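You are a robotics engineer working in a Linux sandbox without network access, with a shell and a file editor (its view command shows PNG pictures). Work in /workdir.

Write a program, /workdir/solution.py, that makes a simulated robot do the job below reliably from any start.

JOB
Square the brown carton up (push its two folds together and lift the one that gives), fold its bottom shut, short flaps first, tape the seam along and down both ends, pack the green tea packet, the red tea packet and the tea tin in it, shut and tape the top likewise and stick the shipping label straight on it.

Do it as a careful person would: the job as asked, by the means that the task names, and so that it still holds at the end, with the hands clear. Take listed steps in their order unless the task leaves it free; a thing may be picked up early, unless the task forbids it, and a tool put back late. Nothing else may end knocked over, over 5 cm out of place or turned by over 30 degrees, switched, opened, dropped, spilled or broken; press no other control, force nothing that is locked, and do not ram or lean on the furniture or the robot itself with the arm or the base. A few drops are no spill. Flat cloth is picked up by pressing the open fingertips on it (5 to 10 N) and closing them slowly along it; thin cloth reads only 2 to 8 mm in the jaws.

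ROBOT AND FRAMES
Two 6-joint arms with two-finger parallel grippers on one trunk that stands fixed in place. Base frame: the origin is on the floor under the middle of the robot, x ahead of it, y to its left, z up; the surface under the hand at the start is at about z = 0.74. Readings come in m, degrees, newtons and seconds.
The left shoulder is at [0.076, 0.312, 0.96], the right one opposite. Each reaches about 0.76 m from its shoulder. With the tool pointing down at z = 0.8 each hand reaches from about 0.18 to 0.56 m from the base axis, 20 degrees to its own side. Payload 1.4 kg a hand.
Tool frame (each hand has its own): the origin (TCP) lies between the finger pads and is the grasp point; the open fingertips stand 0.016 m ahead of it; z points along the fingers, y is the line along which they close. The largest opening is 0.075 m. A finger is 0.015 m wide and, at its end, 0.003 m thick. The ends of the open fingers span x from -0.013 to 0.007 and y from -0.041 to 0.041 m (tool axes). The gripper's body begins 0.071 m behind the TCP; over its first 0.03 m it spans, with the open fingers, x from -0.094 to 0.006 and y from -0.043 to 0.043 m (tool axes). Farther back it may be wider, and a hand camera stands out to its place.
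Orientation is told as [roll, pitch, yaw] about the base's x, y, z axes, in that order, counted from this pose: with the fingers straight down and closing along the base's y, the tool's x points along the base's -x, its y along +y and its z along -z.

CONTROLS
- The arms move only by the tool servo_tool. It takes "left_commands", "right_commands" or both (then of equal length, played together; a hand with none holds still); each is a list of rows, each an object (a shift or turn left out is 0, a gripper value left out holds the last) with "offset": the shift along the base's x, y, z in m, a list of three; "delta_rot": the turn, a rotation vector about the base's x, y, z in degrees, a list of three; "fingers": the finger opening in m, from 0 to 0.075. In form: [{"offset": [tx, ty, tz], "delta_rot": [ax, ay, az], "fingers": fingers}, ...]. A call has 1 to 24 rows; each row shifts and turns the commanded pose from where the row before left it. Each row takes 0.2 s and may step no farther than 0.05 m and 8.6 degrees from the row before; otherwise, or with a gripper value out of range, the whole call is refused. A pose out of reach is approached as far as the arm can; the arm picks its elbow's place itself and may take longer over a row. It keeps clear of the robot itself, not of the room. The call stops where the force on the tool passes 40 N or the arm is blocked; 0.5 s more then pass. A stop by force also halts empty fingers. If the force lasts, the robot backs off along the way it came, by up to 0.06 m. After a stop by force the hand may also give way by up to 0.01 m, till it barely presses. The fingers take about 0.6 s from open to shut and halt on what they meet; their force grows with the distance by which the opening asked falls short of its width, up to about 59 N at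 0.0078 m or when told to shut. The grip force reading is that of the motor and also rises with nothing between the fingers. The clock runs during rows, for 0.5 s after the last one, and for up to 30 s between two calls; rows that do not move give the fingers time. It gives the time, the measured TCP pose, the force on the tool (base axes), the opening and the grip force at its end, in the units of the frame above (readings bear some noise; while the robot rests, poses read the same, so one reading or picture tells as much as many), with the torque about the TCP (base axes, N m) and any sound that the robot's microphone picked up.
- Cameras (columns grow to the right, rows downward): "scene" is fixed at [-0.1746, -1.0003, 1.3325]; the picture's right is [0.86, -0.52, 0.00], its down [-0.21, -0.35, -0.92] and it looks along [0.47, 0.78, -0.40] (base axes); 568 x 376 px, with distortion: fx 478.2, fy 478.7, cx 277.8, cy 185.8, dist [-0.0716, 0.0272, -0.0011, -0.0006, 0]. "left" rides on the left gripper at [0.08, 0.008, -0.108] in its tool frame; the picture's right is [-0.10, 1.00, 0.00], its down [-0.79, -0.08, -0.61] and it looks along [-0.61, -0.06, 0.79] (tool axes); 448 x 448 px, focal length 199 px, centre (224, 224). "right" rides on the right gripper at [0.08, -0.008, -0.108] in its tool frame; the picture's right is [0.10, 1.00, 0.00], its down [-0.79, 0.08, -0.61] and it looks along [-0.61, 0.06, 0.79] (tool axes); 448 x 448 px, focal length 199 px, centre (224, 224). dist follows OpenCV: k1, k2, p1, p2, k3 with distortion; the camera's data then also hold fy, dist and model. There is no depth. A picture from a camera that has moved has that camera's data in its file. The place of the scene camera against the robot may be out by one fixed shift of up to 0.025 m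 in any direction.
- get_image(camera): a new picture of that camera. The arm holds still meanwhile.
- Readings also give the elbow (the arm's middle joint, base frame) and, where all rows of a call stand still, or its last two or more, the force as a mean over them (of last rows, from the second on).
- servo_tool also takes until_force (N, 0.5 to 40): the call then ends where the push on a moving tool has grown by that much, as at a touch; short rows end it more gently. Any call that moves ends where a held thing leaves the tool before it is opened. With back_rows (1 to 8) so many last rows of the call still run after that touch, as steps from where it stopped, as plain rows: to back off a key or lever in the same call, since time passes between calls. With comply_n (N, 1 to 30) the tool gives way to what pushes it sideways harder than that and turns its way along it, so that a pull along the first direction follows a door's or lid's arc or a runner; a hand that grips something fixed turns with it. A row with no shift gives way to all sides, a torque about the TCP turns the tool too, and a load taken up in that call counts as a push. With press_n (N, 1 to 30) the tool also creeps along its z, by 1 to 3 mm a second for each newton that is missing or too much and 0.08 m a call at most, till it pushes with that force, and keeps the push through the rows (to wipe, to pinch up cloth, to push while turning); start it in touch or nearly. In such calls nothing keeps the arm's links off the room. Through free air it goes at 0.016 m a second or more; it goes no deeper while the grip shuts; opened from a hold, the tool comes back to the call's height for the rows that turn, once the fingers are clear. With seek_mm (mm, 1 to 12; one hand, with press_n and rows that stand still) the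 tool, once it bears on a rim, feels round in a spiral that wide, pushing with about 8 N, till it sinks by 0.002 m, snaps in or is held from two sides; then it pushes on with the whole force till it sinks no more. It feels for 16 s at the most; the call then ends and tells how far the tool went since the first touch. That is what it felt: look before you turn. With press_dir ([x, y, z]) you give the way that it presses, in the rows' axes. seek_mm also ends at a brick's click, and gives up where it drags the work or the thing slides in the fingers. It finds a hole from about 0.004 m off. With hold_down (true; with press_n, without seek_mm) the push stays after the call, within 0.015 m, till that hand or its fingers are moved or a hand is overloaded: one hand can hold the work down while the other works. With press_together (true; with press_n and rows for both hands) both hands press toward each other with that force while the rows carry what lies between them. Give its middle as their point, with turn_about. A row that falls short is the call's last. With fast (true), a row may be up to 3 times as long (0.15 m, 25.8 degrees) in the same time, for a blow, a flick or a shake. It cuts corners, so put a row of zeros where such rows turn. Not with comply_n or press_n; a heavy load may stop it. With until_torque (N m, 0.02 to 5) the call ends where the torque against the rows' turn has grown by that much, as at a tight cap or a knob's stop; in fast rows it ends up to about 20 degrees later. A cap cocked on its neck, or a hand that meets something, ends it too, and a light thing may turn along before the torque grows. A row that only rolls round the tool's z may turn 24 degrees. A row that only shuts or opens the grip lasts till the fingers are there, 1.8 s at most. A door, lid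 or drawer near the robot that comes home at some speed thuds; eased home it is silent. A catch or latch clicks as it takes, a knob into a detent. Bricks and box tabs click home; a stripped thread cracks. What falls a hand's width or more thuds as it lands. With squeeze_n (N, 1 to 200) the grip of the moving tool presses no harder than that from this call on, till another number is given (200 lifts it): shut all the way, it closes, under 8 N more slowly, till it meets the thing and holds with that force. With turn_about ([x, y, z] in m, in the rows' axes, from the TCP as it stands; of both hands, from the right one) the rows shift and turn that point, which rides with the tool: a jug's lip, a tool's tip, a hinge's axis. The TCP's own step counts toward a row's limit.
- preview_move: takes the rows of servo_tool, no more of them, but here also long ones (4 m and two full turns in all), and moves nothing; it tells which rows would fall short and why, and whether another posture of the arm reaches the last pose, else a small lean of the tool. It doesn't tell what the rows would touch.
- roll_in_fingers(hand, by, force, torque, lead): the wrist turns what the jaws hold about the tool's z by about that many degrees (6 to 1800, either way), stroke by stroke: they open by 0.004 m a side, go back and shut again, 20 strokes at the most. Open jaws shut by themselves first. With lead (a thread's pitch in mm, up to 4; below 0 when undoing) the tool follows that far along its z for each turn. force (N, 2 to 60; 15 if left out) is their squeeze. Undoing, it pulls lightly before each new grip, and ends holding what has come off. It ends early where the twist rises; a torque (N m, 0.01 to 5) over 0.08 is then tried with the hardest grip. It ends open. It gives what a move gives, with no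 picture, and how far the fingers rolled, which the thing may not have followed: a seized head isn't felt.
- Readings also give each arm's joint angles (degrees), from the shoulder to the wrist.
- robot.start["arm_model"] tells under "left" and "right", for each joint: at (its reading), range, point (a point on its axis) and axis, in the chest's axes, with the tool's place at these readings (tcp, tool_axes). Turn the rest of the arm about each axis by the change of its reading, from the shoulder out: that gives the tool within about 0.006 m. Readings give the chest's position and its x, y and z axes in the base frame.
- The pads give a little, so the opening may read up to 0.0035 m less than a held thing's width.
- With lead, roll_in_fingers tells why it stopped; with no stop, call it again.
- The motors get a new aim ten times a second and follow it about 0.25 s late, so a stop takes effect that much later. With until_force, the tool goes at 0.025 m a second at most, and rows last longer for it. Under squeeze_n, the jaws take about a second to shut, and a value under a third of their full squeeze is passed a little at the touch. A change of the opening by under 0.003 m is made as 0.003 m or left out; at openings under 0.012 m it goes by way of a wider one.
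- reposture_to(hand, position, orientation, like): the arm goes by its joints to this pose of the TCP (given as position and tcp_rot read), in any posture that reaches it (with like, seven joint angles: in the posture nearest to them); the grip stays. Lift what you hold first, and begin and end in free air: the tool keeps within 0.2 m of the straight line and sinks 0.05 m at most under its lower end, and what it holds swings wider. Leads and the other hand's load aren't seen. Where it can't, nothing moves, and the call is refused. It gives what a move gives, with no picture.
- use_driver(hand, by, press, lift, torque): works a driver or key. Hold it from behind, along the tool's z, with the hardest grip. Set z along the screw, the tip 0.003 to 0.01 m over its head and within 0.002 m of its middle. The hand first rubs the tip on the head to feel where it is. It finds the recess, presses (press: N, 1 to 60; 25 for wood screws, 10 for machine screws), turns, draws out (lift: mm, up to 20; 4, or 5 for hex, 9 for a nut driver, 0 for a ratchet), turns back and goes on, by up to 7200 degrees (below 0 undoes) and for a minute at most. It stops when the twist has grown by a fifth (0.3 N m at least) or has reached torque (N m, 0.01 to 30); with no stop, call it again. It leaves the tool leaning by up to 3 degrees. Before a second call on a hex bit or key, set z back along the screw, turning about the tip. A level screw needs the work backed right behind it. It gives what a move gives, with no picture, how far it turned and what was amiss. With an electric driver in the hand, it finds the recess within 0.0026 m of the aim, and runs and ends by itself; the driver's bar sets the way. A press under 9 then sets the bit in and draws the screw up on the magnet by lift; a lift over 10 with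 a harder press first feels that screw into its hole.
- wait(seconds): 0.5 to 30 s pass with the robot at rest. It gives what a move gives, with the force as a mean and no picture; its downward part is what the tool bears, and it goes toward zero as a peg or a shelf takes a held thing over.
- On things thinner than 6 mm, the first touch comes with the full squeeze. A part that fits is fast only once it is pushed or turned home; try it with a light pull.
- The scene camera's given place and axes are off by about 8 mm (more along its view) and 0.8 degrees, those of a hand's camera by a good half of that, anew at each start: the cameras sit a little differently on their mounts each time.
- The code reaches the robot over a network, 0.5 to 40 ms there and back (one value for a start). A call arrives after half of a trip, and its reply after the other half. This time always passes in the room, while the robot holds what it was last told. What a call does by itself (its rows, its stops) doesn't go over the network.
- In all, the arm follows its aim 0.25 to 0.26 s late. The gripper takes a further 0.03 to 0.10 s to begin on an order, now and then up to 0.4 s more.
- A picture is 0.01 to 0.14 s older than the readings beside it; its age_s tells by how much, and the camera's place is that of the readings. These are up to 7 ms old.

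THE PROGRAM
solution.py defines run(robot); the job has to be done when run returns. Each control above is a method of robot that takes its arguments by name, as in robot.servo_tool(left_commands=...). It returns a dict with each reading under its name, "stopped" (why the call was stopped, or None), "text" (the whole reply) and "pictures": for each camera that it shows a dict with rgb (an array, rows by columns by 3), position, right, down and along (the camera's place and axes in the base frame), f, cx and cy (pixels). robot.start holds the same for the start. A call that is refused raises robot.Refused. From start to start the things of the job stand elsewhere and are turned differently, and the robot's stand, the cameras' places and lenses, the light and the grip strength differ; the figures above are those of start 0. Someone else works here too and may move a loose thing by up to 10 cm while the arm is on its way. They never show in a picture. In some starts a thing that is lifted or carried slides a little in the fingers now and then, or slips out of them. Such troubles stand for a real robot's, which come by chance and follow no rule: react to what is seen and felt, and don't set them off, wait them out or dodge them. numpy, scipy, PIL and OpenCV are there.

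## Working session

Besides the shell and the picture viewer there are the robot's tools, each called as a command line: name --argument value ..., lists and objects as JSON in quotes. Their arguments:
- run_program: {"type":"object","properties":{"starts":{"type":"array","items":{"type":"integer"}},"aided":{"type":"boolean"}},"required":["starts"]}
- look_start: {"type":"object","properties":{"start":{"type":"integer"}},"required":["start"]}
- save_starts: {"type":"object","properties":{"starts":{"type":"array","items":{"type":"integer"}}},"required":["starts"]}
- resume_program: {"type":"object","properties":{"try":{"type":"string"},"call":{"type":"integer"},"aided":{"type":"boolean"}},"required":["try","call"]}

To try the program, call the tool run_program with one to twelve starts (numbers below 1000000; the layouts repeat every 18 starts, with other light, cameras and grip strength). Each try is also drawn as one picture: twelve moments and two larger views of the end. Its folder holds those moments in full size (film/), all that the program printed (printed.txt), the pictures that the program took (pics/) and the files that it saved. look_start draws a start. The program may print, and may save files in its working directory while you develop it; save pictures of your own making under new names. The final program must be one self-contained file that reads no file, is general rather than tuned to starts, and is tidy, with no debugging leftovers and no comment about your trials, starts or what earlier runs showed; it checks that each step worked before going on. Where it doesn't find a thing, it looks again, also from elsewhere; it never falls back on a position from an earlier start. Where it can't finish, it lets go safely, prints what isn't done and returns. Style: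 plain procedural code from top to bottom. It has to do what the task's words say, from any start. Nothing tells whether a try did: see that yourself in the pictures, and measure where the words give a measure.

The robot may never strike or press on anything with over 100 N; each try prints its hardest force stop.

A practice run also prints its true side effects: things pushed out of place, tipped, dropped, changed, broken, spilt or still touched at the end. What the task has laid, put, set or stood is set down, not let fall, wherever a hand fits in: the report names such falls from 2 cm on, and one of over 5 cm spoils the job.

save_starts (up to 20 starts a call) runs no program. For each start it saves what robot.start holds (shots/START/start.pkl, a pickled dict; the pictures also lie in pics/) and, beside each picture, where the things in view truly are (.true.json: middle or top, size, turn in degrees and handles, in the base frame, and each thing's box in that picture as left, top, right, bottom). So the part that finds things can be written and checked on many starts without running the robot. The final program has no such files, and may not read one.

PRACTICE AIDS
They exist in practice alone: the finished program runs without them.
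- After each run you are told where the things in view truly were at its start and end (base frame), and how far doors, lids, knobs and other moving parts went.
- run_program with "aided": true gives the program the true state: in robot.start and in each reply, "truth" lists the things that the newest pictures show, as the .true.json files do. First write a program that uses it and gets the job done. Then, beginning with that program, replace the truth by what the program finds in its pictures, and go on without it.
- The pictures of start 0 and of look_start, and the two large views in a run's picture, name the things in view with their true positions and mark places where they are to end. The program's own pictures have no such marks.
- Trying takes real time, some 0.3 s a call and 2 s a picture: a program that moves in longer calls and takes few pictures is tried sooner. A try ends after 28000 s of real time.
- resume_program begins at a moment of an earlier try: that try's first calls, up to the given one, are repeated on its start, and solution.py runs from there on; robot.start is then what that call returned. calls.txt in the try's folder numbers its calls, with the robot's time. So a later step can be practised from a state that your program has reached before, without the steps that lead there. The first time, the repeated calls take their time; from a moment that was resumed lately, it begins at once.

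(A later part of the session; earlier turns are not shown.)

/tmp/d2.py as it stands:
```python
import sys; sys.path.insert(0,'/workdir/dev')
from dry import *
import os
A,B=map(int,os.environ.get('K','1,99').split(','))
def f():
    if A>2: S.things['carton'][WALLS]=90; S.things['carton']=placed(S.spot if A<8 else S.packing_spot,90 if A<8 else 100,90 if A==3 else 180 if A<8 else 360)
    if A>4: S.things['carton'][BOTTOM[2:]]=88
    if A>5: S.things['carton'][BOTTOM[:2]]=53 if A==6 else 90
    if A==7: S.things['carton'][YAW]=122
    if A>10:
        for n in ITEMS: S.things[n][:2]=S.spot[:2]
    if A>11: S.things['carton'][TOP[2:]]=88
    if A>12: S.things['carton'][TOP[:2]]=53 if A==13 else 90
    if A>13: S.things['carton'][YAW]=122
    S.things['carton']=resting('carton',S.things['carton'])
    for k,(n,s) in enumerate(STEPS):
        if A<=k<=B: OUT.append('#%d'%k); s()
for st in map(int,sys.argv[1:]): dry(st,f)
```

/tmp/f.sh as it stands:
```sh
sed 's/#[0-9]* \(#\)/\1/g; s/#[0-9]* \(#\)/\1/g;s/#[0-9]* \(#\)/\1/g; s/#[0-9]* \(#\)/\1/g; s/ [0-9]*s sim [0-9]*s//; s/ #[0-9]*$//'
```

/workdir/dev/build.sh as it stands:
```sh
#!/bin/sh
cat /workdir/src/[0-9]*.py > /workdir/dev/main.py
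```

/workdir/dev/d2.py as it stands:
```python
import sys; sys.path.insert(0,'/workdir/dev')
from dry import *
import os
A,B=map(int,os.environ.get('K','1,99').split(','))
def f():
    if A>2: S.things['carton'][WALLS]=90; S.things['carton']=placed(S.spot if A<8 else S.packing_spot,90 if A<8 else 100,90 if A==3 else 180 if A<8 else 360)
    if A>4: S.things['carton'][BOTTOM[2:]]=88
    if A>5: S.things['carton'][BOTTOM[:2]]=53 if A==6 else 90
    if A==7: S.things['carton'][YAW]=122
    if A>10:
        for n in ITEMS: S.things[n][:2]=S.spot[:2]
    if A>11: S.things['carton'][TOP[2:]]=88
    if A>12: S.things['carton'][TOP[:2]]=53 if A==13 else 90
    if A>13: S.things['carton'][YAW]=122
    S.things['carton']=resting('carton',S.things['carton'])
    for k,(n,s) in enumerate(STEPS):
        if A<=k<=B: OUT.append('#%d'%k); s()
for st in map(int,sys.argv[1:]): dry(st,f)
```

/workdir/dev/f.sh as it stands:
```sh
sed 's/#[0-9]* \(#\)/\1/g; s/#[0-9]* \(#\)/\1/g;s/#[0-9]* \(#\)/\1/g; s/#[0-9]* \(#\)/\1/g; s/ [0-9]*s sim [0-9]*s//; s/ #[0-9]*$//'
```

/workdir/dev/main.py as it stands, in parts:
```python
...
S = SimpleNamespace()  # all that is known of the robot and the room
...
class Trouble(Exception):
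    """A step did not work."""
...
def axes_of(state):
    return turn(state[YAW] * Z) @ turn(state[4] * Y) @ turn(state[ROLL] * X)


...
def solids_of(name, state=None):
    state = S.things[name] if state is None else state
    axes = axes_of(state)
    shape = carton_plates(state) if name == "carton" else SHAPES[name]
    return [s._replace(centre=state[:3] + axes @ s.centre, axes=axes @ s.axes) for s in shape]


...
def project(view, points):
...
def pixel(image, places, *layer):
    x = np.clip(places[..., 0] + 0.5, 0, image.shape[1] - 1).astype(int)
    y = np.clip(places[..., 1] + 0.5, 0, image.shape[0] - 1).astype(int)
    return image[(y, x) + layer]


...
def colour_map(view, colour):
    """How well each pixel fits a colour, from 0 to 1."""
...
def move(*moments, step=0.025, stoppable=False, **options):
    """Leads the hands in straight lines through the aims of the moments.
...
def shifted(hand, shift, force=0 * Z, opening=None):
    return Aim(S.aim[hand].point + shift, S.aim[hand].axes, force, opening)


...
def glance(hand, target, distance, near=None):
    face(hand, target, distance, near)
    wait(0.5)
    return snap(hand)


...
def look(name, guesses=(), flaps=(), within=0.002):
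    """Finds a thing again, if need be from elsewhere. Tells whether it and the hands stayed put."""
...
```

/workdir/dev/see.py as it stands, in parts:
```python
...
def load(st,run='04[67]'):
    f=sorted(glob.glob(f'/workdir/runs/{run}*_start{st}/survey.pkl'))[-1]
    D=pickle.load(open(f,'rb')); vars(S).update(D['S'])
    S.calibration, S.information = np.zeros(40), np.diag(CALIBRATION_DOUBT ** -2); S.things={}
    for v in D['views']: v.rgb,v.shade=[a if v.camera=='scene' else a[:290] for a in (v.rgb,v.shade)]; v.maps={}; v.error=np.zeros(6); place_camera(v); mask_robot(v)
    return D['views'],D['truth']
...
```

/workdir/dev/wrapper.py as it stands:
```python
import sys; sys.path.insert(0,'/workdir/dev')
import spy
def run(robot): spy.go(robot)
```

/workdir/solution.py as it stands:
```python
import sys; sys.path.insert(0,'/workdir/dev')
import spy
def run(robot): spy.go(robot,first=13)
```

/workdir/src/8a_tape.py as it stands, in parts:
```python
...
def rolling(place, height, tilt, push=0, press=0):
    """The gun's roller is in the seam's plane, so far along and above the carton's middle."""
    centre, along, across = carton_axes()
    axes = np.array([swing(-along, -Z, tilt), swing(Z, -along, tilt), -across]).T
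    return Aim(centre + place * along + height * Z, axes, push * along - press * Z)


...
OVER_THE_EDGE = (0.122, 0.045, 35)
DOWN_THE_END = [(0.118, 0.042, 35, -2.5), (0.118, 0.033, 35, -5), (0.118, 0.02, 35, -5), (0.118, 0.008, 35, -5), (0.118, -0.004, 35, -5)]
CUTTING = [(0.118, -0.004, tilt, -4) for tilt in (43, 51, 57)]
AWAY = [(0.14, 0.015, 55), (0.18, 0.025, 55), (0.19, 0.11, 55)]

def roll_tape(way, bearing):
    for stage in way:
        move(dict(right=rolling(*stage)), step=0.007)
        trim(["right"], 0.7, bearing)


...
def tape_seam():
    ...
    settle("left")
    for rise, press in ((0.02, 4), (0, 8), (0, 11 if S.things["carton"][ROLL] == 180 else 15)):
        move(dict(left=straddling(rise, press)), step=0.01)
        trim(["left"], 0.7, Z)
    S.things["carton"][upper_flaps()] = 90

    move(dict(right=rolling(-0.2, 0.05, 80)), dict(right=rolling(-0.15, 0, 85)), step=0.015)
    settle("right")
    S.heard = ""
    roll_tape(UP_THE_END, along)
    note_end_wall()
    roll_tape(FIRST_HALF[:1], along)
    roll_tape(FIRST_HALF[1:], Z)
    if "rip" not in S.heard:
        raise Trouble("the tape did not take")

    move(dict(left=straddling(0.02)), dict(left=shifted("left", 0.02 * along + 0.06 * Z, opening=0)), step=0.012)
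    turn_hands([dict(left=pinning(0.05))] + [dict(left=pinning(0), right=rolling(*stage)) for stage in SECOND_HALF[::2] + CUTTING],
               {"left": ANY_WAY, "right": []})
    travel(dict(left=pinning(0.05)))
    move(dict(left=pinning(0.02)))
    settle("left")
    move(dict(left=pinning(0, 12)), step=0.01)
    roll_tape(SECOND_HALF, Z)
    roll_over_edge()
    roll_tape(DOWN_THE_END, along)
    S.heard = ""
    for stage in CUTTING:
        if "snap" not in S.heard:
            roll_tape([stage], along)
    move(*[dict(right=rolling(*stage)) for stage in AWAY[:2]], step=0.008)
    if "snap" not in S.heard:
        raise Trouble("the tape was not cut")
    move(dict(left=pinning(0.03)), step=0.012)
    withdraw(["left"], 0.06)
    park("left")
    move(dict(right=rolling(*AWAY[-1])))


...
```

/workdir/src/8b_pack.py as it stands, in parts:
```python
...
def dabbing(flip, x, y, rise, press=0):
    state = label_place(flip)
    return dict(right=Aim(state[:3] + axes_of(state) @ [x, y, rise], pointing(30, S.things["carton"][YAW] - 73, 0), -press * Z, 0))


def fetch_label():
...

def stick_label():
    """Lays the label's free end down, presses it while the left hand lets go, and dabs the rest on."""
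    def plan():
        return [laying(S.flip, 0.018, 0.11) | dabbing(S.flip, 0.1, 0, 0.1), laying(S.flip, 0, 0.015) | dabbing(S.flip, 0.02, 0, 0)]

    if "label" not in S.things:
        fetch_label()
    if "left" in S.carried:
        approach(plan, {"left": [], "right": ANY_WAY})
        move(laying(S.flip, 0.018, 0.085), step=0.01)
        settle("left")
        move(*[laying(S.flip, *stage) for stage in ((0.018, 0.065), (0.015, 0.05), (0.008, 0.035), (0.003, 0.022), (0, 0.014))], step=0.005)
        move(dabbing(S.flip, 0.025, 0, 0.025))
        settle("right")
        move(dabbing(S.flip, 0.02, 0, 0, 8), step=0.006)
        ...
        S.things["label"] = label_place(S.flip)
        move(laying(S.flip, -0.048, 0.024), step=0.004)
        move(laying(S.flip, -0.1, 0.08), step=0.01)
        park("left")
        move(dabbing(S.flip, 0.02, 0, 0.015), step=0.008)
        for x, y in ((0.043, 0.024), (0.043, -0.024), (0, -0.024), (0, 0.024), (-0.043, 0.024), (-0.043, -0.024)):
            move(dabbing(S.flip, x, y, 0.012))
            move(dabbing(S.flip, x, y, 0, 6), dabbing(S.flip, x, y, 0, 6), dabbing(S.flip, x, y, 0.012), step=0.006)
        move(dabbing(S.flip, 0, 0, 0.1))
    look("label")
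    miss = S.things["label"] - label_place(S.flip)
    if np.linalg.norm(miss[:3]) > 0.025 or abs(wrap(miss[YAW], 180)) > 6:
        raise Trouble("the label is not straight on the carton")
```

```bash
cd /workdir; cp dev/wrapper.py solution.py; sed 's/\[[-0-9nan ]*|[-0-9nan ]*\]//g; s/ p-\?0 / /g' runs/061_start1/notes.txt | grep -v "HEARD rip" | cut -c1-170
```

```text
[757 1119s] resumed /workdir/runs/058_start1/state_1118.8_757_15.pkl
[757 1119s] === step 13 tape the top
[761 1120s]   look carton 0.9 slr 0.54 (418 -190 792) r0 y93.3 w87.3  TRUE (417 -186 792) r0 y94.2 w87.5  cpu1
[767 1127s]   look carton 0.5 slr 0.54 (418 -189 792) r0 y93.5 w87.9  TRUE (417 -186 792) r0 y94.2 w87.5  cpu1
[778 1139s]   look carton 0.5 slr 0.54 (423 -197 792) r0 y122.6 w86.8  TRUE (423 -194 792) r0 y123.7 w87.5  cpu1
[780 1141s]   look tape gun 1.8 s 0.76 (572 -630 776) r0 y10.3 TRUE (426 -603 777) y10.0 t0 h[ 337. -636.  777.] cpu0
[785 1153s]   look tape gun 0.9 sr 0.67 (571 -632 777) r0 y9.5 TRUE (426 -603 777) y10.0 t0 h[ 337. -636.  777.] cpu0
[803 1183s]   look carton 0.6 slr 0.60 (424 -197 792) r0 y122.7 w87.5  TRUE (423 -194 792) r0 y123.7 w87.5  cpu1
[803 1183s]   grip tape gun [183.  33.  68.] (500 -366 883) r79 p63 y-66.9 TRUE (500 -343 1034) y-64.0 t86 h[ 473. -294. 1110.]
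[843 1232s]   HEARD snap, rip, snap, rip
[848 1243s]   HEARD snap
[848 1243s]   adapt 7.8 cpu0
[854 1256s]   look gun board 2.5 sr 0.75 (431 -599 739) r0 y-1.8 TRUE ? cpu0
[854 1256s]   grip tape gun [179.  21.  74.] (557 -624 840) r0 p4 y12.5 TRUE (411 -602 852) y9.0 t4 h[ 321. -633.  859.]
[868 1273s]   look carton 0.5 slr 0.49 (425 -199 792) r0 y122.9 w86.9  TRUE (425 -197 792) r0 y124.1 w87.5  cpu1
[868 1273s]   taped 1.00
[868 1273s]   taped 1.00
[868 1273s]   taped 1.00
[869 1276s] === step 14 lay the tape gun as it was
[875 1286s]   look tape gun 0.8 slr 0.61 (563 -642 777) r0 y5.3 TRUE (422 -602 777) y5.0 t0 h[ 331. -628.  777.] cpu1
[892 1304s]   look tape gun 0.9 slr 0.58 (557 -669 776) r0 y-8.8 TRUE (429 -594 777) y-9.0 t0 h[ 334. -597.  777.] cpu1
[893 1305s] === step 15 stick the label on
[896 1306s]   look feeder 0.9 sl 0.61 (521 59 747) r0 y-0.8 TRUE (516 65 823) y-90.0 t0 cpu1
[900 1314s]   look feeder 0.9 sl 0.63 (520 60 747) r0 y-1.0 TRUE (516 65 823) y-90.0 t0 cpu1
[917 1342s]   look carton 0.8 slr 0.40 (424 -205 792) r0 y123.5 w86.3  TRUE (425 -197 792) r0 y124.1 w87.5  cpu1
[947 1387s]   look label 0.6 sr 0.67 (447 -184 844) r0 y304.4 TRUE (447 -180 845) y-145.0 t0 cpu0
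[948 1388s] === step 16 draw the hands back
[952 1394s] end (425 -197 792) r0 y124.2 w87.5 
```

View /workdir/runs/061_start1/film.png

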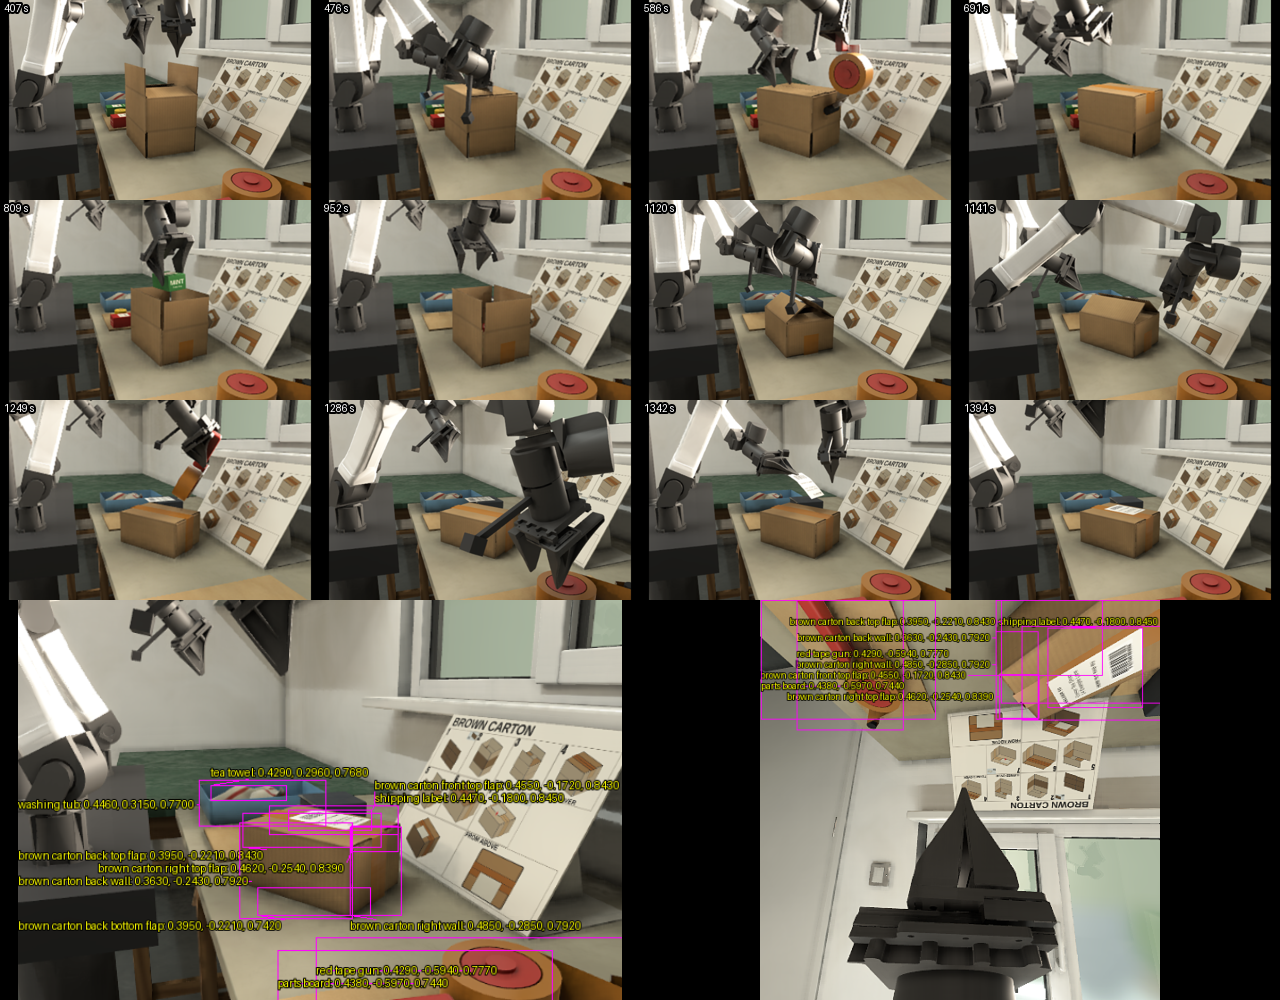

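```bash
cd /workdir && awk '/^\[814 /{f=1} /^\[850 /{f=0} f' runs/061_start1/log.txt | grep -v " pic \|settle\| l e=" | sed 's/\[[-0-9nan ]*|[-0-9nan ]*\]//g;s/  */ /g; s/\[ /[/g; s/seal.//;s/tape_seam.//; s/ [0-9]*s\]/]/; s/ h\[.*//; s/ r-\?0 p-\?0 / /;s/ w87.5//; s/ g22//' | cut -c1-150; python3 - <<'E'
import pickle,sys,cv2,numpy as np
sys.path.insert(0,'/workdir/dev')
from main import *
ims=[]
for n in (868,917,947):
    D=pickle.load(open(f'/workdir/runs/061_start1/look_{n}.pkl','rb'))
    for v in D['views']:
        if v.camera!='scene': ims.append(cv2.resize(v.rgb[:,:,::-1],(672,435),interpolation=cv2.INTER_CUBIC))
while len(ims)%2: ims.append(ims[0]*0)
cv2.imwrite('/workdir/pics/a.png',np.vstack([np.hstack(ims[k:k+2]) for k in range(0,len(ims),2)]))
E
```

```text
[814] roll_tape/move r e=[4 4 5]/1 F=[4 -3 -5] (423 -194 792) y123.7 (512 -330 943) y-21.0 t92
[815] ## HEARD rip
[815] roll_tape/move r e=[2 7 3]/1 F=[5 -5 -5] (423 -194 792) y123.7 (511 -330 942) y-21.0 t93
[816] roll_tape/move r e=[1 7 1]/1 F=[4 -4 -7] (423 -194 792) y123.7 (510 -329 961) y-29.0 t92
[817] ## HEARD rip
[817] roll_tape/move r e=[-2 2 0]/0 F=[3 -2 -7] (423 -194 792) y123.6 (507 -331 979) y-38.0 t92
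[818] roll_tape/move r e=[-6 4 0]/0 F=[2 -1 -4] (423 -194 792) y123.6 (501 -323 996) y-46.0 t91
[819] roll_tape/move r e=[-2 -7 -2]/3 F=[-4 2 -6] (423 -194 792) y123.6 (505 -329 1003) y-53.0 t91
[820] roll_tape/move r e=[-2 -10 -7]/2 F=[4 -2 -2] (423 -194 792) y123.6 (495 -319 1000) y-55.0 t90
[821] ## HEARD rip
[821] roll_tape/move r e=[0 7 -4]/2 F=[2 -1 4] (423 -194 792) y123.6 (472 -274 1006) y-44.0 t93
[822] ## HEARD rip
[822] roll_tape/move r e=[1 -1 -4]/0 F=[4 -1 4] (423 -194 792) y123.6 (458 -252 1006) y-50.0 t92
[823] ## HEARD rip
[823] roll_tape/move r e=[1 1 -4]/0 F=[3 0 3] (423 -194 792) y123.6 (442 -225 1006) y-50.0 t92
[831] ## HEARD rip
[831] roll_tape/move r e=[-8 16 -4]/3 F=[2 0 4] (423 -194 792) y123.6 (405 -168 1007) y-50.0 t92
[832] ## HEARD rip
[832] roll_tape/move r e=[-1 5 -5]/1 F=[0 0 4] (423 -194 792) y123.6 (378 -126 1002) y-53.0 t92
[833] ## HEARD rip
[833] roll_tape/move r e=[-2 0 -5]/0 F=[0 -3 1] (423 -194 792) y123.6 (347 -84 992) y-54.0 t91
[834] ## HEARD rip
[834] roll_tape/move r e=[-1 2 -5]/1 F=[1 -3 2] (423 -194 792) y123.6 (329 -53 986) y-55.0 t91
[835] roll_tape/move r e=[-4 13 -12]/3 F=[-1 -4 -4] (423 -194 792) y123.6 (317 -30 977) y-54.0 t92
[836] roll_tape/move r e=[-1 2 -9]/0 F=[0 -4 -4] (423 -194 792) y123.6 (311 -21 969) y-54.0 t91
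[837] roll_over_edge/move r e=[0 -1 -7]/0 F=[-2 0 -2] (423 -194 792) y123.6 (309 -19 955) y-54.0 t91
[838] roll_tape/move r e=[0 0 -8]/1 F=[-4 4 -3] (423 -194 792) y123.6 (310 -20 953) y-54.0 t92
[839] ## HEARD rip
[839] roll_tape/move r e=[0 -6 -1]/1 F=[-4 4 -2] (425 -197 792) y124.2 (310 -23 950) y-54.0 t92
[840] ## HEARD rip
[840] roll_tape/move r e=[3 -5 2]/1 F=[-6 3 -2] (425 -197 792) y124.2 (311 -23 940) y-53.0 t92
[841] roll_tape/move r e=[4 -4 2]/1 F=[-5 4 -1] (425 -197 792) y124.2 (313 -22 928) y-53.0 t91
[842] ## HEARD rip, snap, rip
[842] roll_tape/move r e=[2 -5 0]/1 F=[-5 4 -2] (425 -197 792) y124.2 (312 -23 914) y-54.0 t91
[843] ## HEARD snap, rip, snap, rip
[843] roll_tape/move r e=[4 -2 1]/1 F=[-3 7 -5] (425 -197 792) y124.2 (322 -38 925) y-53.0 t92
[844] move r e=[2 -4 -3]/1 F=[0 -4 -5] (425 -197 792) y124.1 (306 -15 961) y-54.0 t91
[848] ## HEARD snap
[848] move r e=[5 -1 -2]/1 F=[2 -1 -6] (425 -197 792) y124.0 (302 -4 1047) y-53.0 t92
[848] ## adapt 7.8 cpu0
[849] al/set_down/approach/travel/follow r e=[-22 535 18]/117 F=[1 1 -2] (425 -197 792) y124.1 (522 -225 964) y95.0 t60
```

View /workdir/pics/a.png

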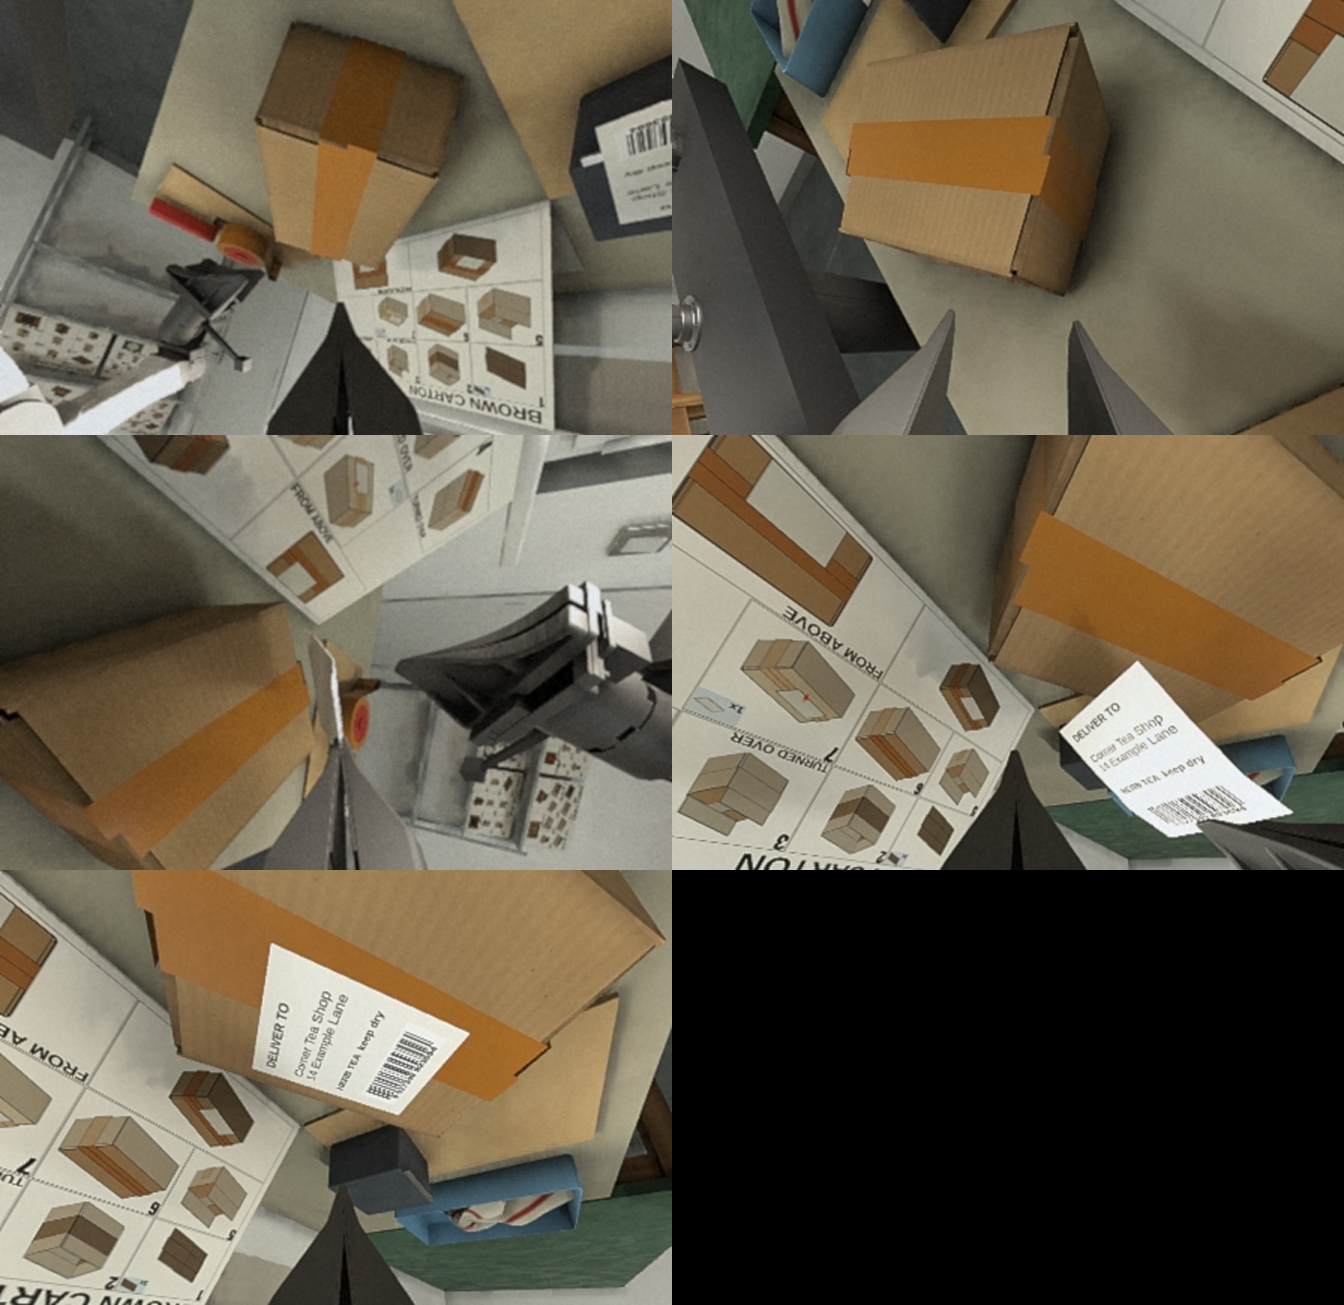

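```bash
cd /workdir && grep -l "snap" runs/*/*.txt | head -30; for f in $(grep -l "snap" runs/*/*.txt | grep -v "log.txt" | head -20); do echo $f; grep -n "snap" $f | cut -c1-220 | head -6; done
```

```text
runs/034_start0/log.txt
runs/034_start0/notes.txt
runs/035_start0/log.txt
runs/035_start0/notes.txt
runs/037_start0/log.txt
runs/037_start0/notes.txt
runs/039_start0/log.txt
runs/039_start0/notes.txt
runs/058_start1/log.txt
runs/058_start1/notes.txt
runs/061_start1/log.txt
runs/061_start1/notes.txt
runs/034_start0/notes.txt
13:[7]   HEARD snap ['heard']
runs/035_start0/notes.txt
11:[6]   HEARD snap ['heard']
runs/037_start0/notes.txt
31:[17]   HEARD snap ['heard']
runs/039_start0/notes.txt
20:[11]   HEARD snap ['heard']
runs/058_start1/notes.txt
28:[357 623s]   HEARD snap
108:[849 1237s]   HEARD snap, rip, rip
110:[855 1252s]   HEARD snap
runs/061_start1/notes.txt
21:[842 1231s]   HEARD rip, snap, rip
22:[843 1232s]   HEARD snap, rip, snap, rip
23:[848 1243s]   HEARD snap
```

```bash
cd /workdir && python3 - <<'E'
import pickle,sys,cv2,numpy as np
sys.path.insert(0,'/workdir/dev')
from main import *
D=pickle.load(open(f'/workdir/runs/061_start1/look_868.pkl','rb')); a=D['views'][1].rgb[0:140,150:330,::-1]
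D=pickle.load(open(f'/workdir/runs/061_start1/look_854.pkl','rb')); b=D['views'][1].rgb[:,:,::-1]
g=lambda im:(255*(im/255.)**0.7).astype(np.uint8)
cv2.imwrite('/workdir/pics/a.png',np.hstack([cv2.resize(g(a),(540,420),interpolation=cv2.INTER_CUBIC),cv2.resize(b,(650,420))]))
E
```

```text
(no output)
```

View /workdir/pics/a.png

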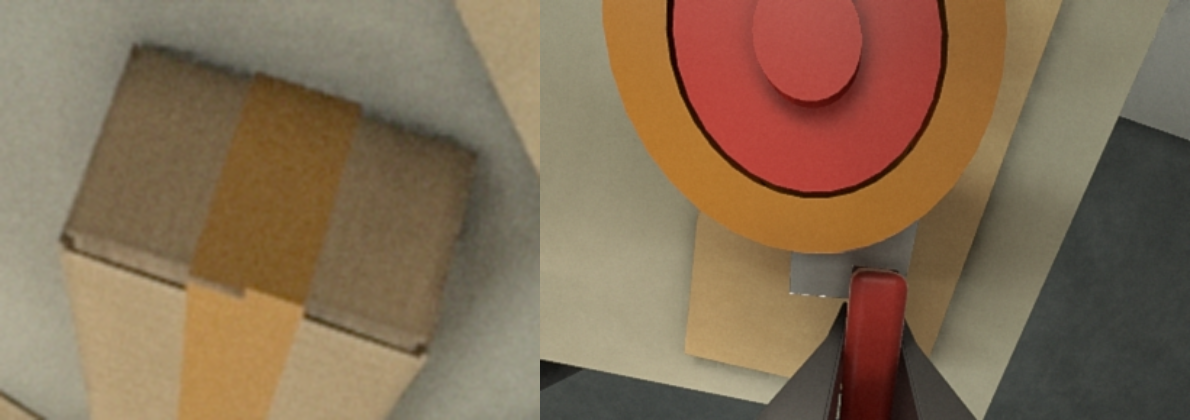

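```bash
cd /workdir && for r in 034 035 037 039; do echo == $r; grep -B4 -A3 "snap" runs/${r}_start0/notes.txt | cut -c1-190; done; grep -n -i "blade\|cut" dev/job.py dev/s*.py | head -20
```

```text
== 034
[5] 0.122 s 0.159 f -0.004 z 0.006 al=30.7 lean=-4.1 F=[-1.3  0.6 -1.4] T=[0.321, 0.065, 0.989],95
[5]  box [ 0.425 -0.168  0.866] yaw 24 up  bbf=90 fbf=90 lbf=90 th 88.2
[6] 0.12 s 0.161 f -0.002 z -0.013 al=32.1 lean=-4.5 F=[-1.2 -1.6 -2.1] T=[0.323, 0.064, 0.972],95
[6]  box [ 0.425 -0.168  0.866] yaw 24 up  bbf=90 fbf=90 lbf=90 th 88.2
[7]   HEARD snap ['heard']
[7] 0.118 s 0.160 f -0.002 z -0.027 al=32.3 lean=-4.6 F=[-1.   0.3 -1.5] T=[0.323, 0.062, 0.959],96
[7]  box [ 0.425 -0.168  0.866] yaw 24 up  bbf=90 fbf=90 lbf=90 th 88.2
[8] 0.116 s 0.159 f -0.003 z -0.038 al=32.4 lean=-4.5 F=[ 0.   0.5 -3. ] T=[0.324, 0.061, 0.949],96
== 035
[4] 0.126 s 0.124 f -0.023 z 0.063 al=19.3 lean=-1.2 F=[ 1.1 -4.1  4.5] T=[0.32, 0.048, 1.027],91
[4]  box [ 0.418 -0.15   0.874] yaw 23 up [ 0.03 -0.07 -1.  ] bbf=90 fbf=90 ftf=1 rbf=90 th 88.2
[5] 0.122 s 0.159 f -0.005 z 0.006 al=30.5 lean=-4.0 F=[-1.4  0.6 -1.4] T=[0.321, 0.065, 0.989],95
[5]  box [ 0.423 -0.169  0.866] yaw 23 up  bbf=90 fbf=90 ftf=1 rbf=90 th 88.2
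[6]   HEARD snap ['heard']
[6] 0.12 s 0.161 f -0.002 z -0.014 al=32.1 lean=-4.4 F=[-1.2 -1.4 -2.1] T=[0.323, 0.064, 0.972],95
[6]  box [ 0.423 -0.169  0.866] yaw 23 up  bbf=90 fbf=90 ftf=1 rbf=90 th 88.2
[7] 0.118 s 0.161 f -0.002 z -0.027 al=32.3 lean=-4.6 F=[-1.   0.3 -1.5] T=[0.323, 0.062, 0.959],96
== 037
[15] 60 s 0.110 f 0.000 z 0.005 al=61.5 lean=-3.6 F=[ 2.4  4.9 -2.8] T=[0.369, -0.051, 1.017],94
[15]  box [ 0.431 -0.183  0.866] yaw 25 up  bbf=90 fbf=90 ftf=1 rbf=90 th 88.2
[16] away s 0.151 f -0.006 z 0.024 al=57.2 lean=-2.7 F=[-0.2 -4.  -6.7] T=[0.347, -0.006, 1.034],93
[16]  box [ 0.431 -0.183  0.866] yaw 25 up  bbf=90 fbf=90 ftf=1 rbf=90 th 88.2
[17]   HEARD snap ['heard']
[17] away s 0.181 f -0.006 z 0.024 al=57.3 lean=-2.7 F=[-0.6 -4.5 -5.6] T=[0.336, 0.021, 1.034],93
[17]  box [ 0.431 -0.183  0.866] yaw 25 up  bbf=90 fbf=90 ftf=1 rbf=90 th 88.2
[18] away s 0.211 f -0.007 z 0.025 al=57.2 lean=-2.8 F=[ 0.7 -3.5 -6.2] T=[0.324, 0.049, 1.035],93
== 039
[8] 0.118 s 0.122 f -0.010 z -0.003 al=36.5 lean=-1.9 F=[-1.9  2.2 -1. ] T=[0.287, -0.023, 0.989],93
[8]  box [ 0.42  -0.168  0.866] yaw 39 up  bbf=90 fbf=90 ftf=4 lbf=90 rbf=90 th 88.4
[10] 43 s 0.117 f -0.006 z -0.000 al=43.5 lean=-2.9 F=[-2.3  3.1 -5.6] T=[0.301, -0.039, 1.0],93
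[10]  box [ 0.424 -0.17   0.866] yaw 41 up  bbf=90 btf=-2 fbf=90 lbf=90 rbf=90 th 88.4
[11]   HEARD snap ['heard']
[11] 51 s 0.119 f -0.002 z 0.002 al=51.4 lean=-3.1 F=[-4.3  3.4 -5.2] T=[0.312, -0.052, 1.008],93
[11]  box [ 0.424 -0.17   0.866] yaw 41 up  bbf=90 btf=-2 fbf=90 lbf=90 rbf=90 th 88.4
[12] 59 s 0.120 f 0.008 z 0.008 al=59.6 lean=-4.7 F=[-5.   4.  -4.4] T=[0.328, -0.065, 1.019],95
```

```bash
cd /workdir && python3 - <<'E'
import pickle,sys,cv2,numpy as np
sys.path.insert(0,'/workdir/dev')
from main import *
ims=[]
for n in (785,875,892):
    D=pickle.load(open(f'/workdir/runs/061_start1/look_{n}.pkl','rb')); vars(S).update(D['S'])
    for v in D['views']:
        if v.camera=='right' :
            st=S.things['tape gun']; A=axes_of(st)
            for z in (0.022,):
                xs,ys=np.meshgrid(np.linspace(-0.2,0.06,520),np.linspace(0.14,-0.04,360))
                P=st[:3]+np.stack([xs,ys,0*xs+z],-1)@A.T
                uv=project(v,P).astype(np.float32); im=cv2.remap(v.rgb[:,:,::-1],uv[...,0],uv[...,1],cv2.INTER_CUBIC)
                cv2.circle(im,(400,280),24,(0,255,0),1); ims.append(im)
import glob
im=cv2.imread(sorted(glob.glob('runs/061_start1/film/02*'))[0]); print(im.shape)
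ims.append(cv2.resize(im[40:220,230:490],(520,360),interpolation=cv2.INTER_CUBIC))
cv2.imwrite('/workdir/pics/a.png',np.vstack([np.hstack(ims[k:k+2]) for k in (0,2)]))
E
```

```text
(400, 640, 3)
```

View /workdir/pics/a.png

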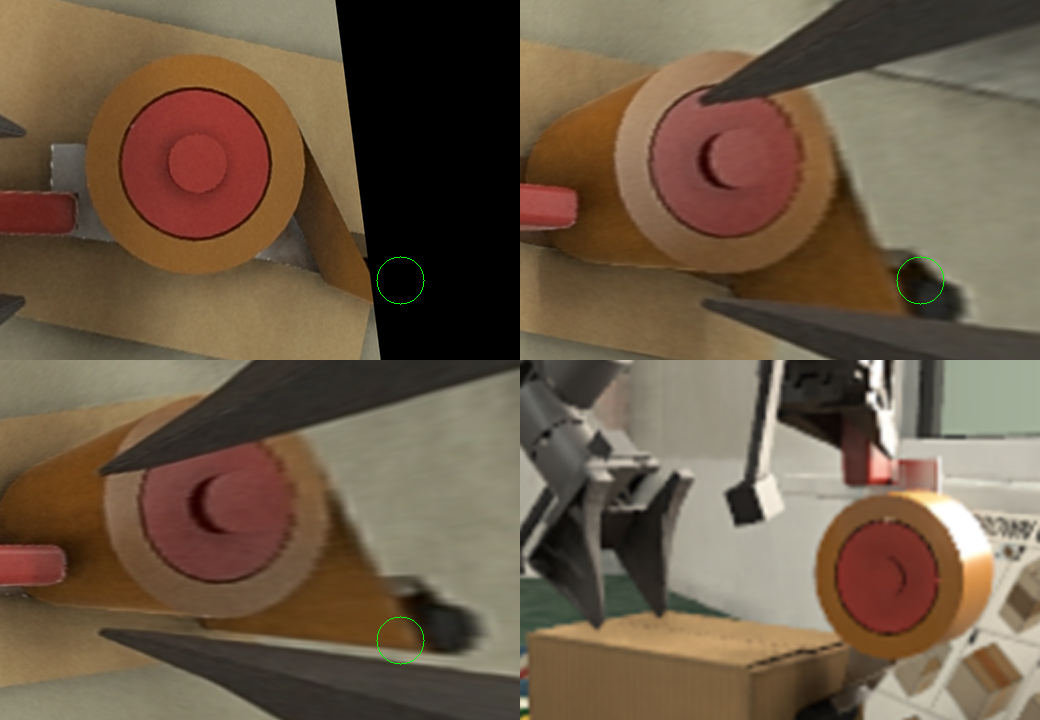

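```bash
cd /workdir && python3 - <<'E'
def sub(f,a,b,c=1):
    s=open(f).read(); assert s.count(a)>=1,(f,a); open(f,'w').write(s.replace(a,b,c))
f='src/8a_tape.py'
sub(f,'''DOWN_THE_END = [(0.118, 0.042, 35, -2.5), (0.118, 0.033, 35, -5), (0.118, 0.02, 35, -5), (0.118, 0.008, 35, -5), (0.118, -0.004, 35, -5)]
CUTTING = [(0.118, -0.004, tilt, -4) for tilt in (43, 51, 57)]''','''DOWN_THE_END = [(0.118, 0.042, 35, -2.5), (0.118, 0.033, 34, -4.5), (0.118, 0.02, 32, -4.5), (0.118, 0.01, 31, -4.5)]
CUTTING = [(0.118, 0.003, tilt, -4) for tilt in (31, 39, 47, 54, 59)]''')
sub(f,'''    roll_tape(DOWN_THE_END, along)
    S.heard = ""
''','''    S.heard = ""
    roll_tape(DOWN_THE_END, along)
''')
sub(f,'''    move(*[dict(right=rolling(*stage)) for stage in AWAY[:2]], step=0.008)
    if "snap"''','''    move(dict(right=shifted("right", 0.02 * along)), *[dict(right=rolling(*stage)) for stage in AWAY[:-1]], step=0.008)
    if "snap"''')
sub(f,'AWAY = [(0.14, 0.015, 55), (0.18, 0.025, 55), (0.19, 0.11, 55)]','AWAY = [(0.18, 0.025, 55), (0.19, 0.06, 55), (0.19, 0.11, 55)]')
sub(f,'SECOND_HALF[::2] + CUTTING]','SECOND_HALF[::2] + CUTTING[::2]]')
f='src/8b_pack.py'
sub(f,'''def stick_label():''','''def label_on_feeder():
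    label = solids_of("feeder")[1]
    view = glance("left", label.centre, 0.25)
    points = label.centre + 0.5 * rim(label.half, False)[:, :3] @ label.axes.T
    return pixel(colour_map(view, "white"), project(view, points)).mean() > 0.4


def stick_label():''')
sub(f,'''    if "label" not in S.things:
        fetch_label()''','''    if not S.carried and (not S.attempt or label_on_feeder()):
        S.things.pop("label", None)
        fetch_label()''')
sub(f,'''        move(dabbing(S.flip, 0, 0, 0.1))
    look("label")''','''        move(dabbing(S.flip, 0, 0, 0.1))
    if "label" not in S.things:
        raise Trouble("the label was not found")
    look("label")''')
E
time K=13,15 sh dev/all.sh /tmp/d2.py 300 | sh /tmp/f.sh; cat solution.py
```

```text
0 spot [420. -96.] #13 tape_seam:r[sp20 room55 arm-0] tape_seam:l[sp20 room96 arm1]
1 spot [ 420. -197.]
2 spot [420. -93.] #13 tape_seam:r[sp19 room57 arm-1]
3 spot [ 420. -186.]
4 spot [ 480. -297.] #13 carry:c8{} take:c10{4r:tape g-6(b6)} grip:r[sp19 room-4 arm153] #14 take:c9{4r:tape g-5(b21)} grip:r[sp40 room-3 arm328]
5 spot [ 420. -103.] #13 tape_seam:r[sp23 room52 arm-3] tape_seam:l[sp24 room99 arm-3]
6 spot [ 420. -246.]
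7 spot [ 370. -141.] #13 carry:c3{}
8 spot [ 420. -103.] #13 tape_seam:r[sp22 room56 arm-0]
9 spot [ 425. -229.] #15 fetch_label:c47917{0l:sp-180(j3) 1l:sp-154(j3) 2l:sp-117(j3) 3l:sp-202(j3) 4l:sp-257(j3)} TROUBLE the left hand cannot reach @f:17/stick_label:1936/fetch_label:1912/approach:1176/travel:865
10 spot [ 412. -166.]
11 spot [ 424. -148.] #13 tape_seam:r[sp24 room57 arm-3] tape_seam:l[sp20 room96 arm-1]
12 spot [ 420. -195.]
13 spot [ 382. -191.] #13 carry:c3{}
14 spot [ 439. -161.] #13 tape_seam:r[sp27 room65 arm-3]
15 spot [ 420. -143.] #13 tape_seam:r[sp24 room54 arm-0] tape_seam:l[sp23 room74 arm0]
import sys; sys.path.insert(0,'/workdir/dev')
import spy
def run(robot): spy.go(robot)
real	0m34.730s
user	1m4.478s
sys	0m1.230s
```

```bash
cd /workdir && sed -i 's/for stage in SECOND_HALF\[::2\] + CUTTING\[::2\]\]/for stage in (SECOND_HALF + DOWN_THE_END + CUTTING)[::2]]/' src/8a_tape.py && sh dev/build.sh && python -c "import sys; sys.path.insert(0,'dev'); import main" && cp dev/main.py dev/main_062.py
```

```text
(no output)
```

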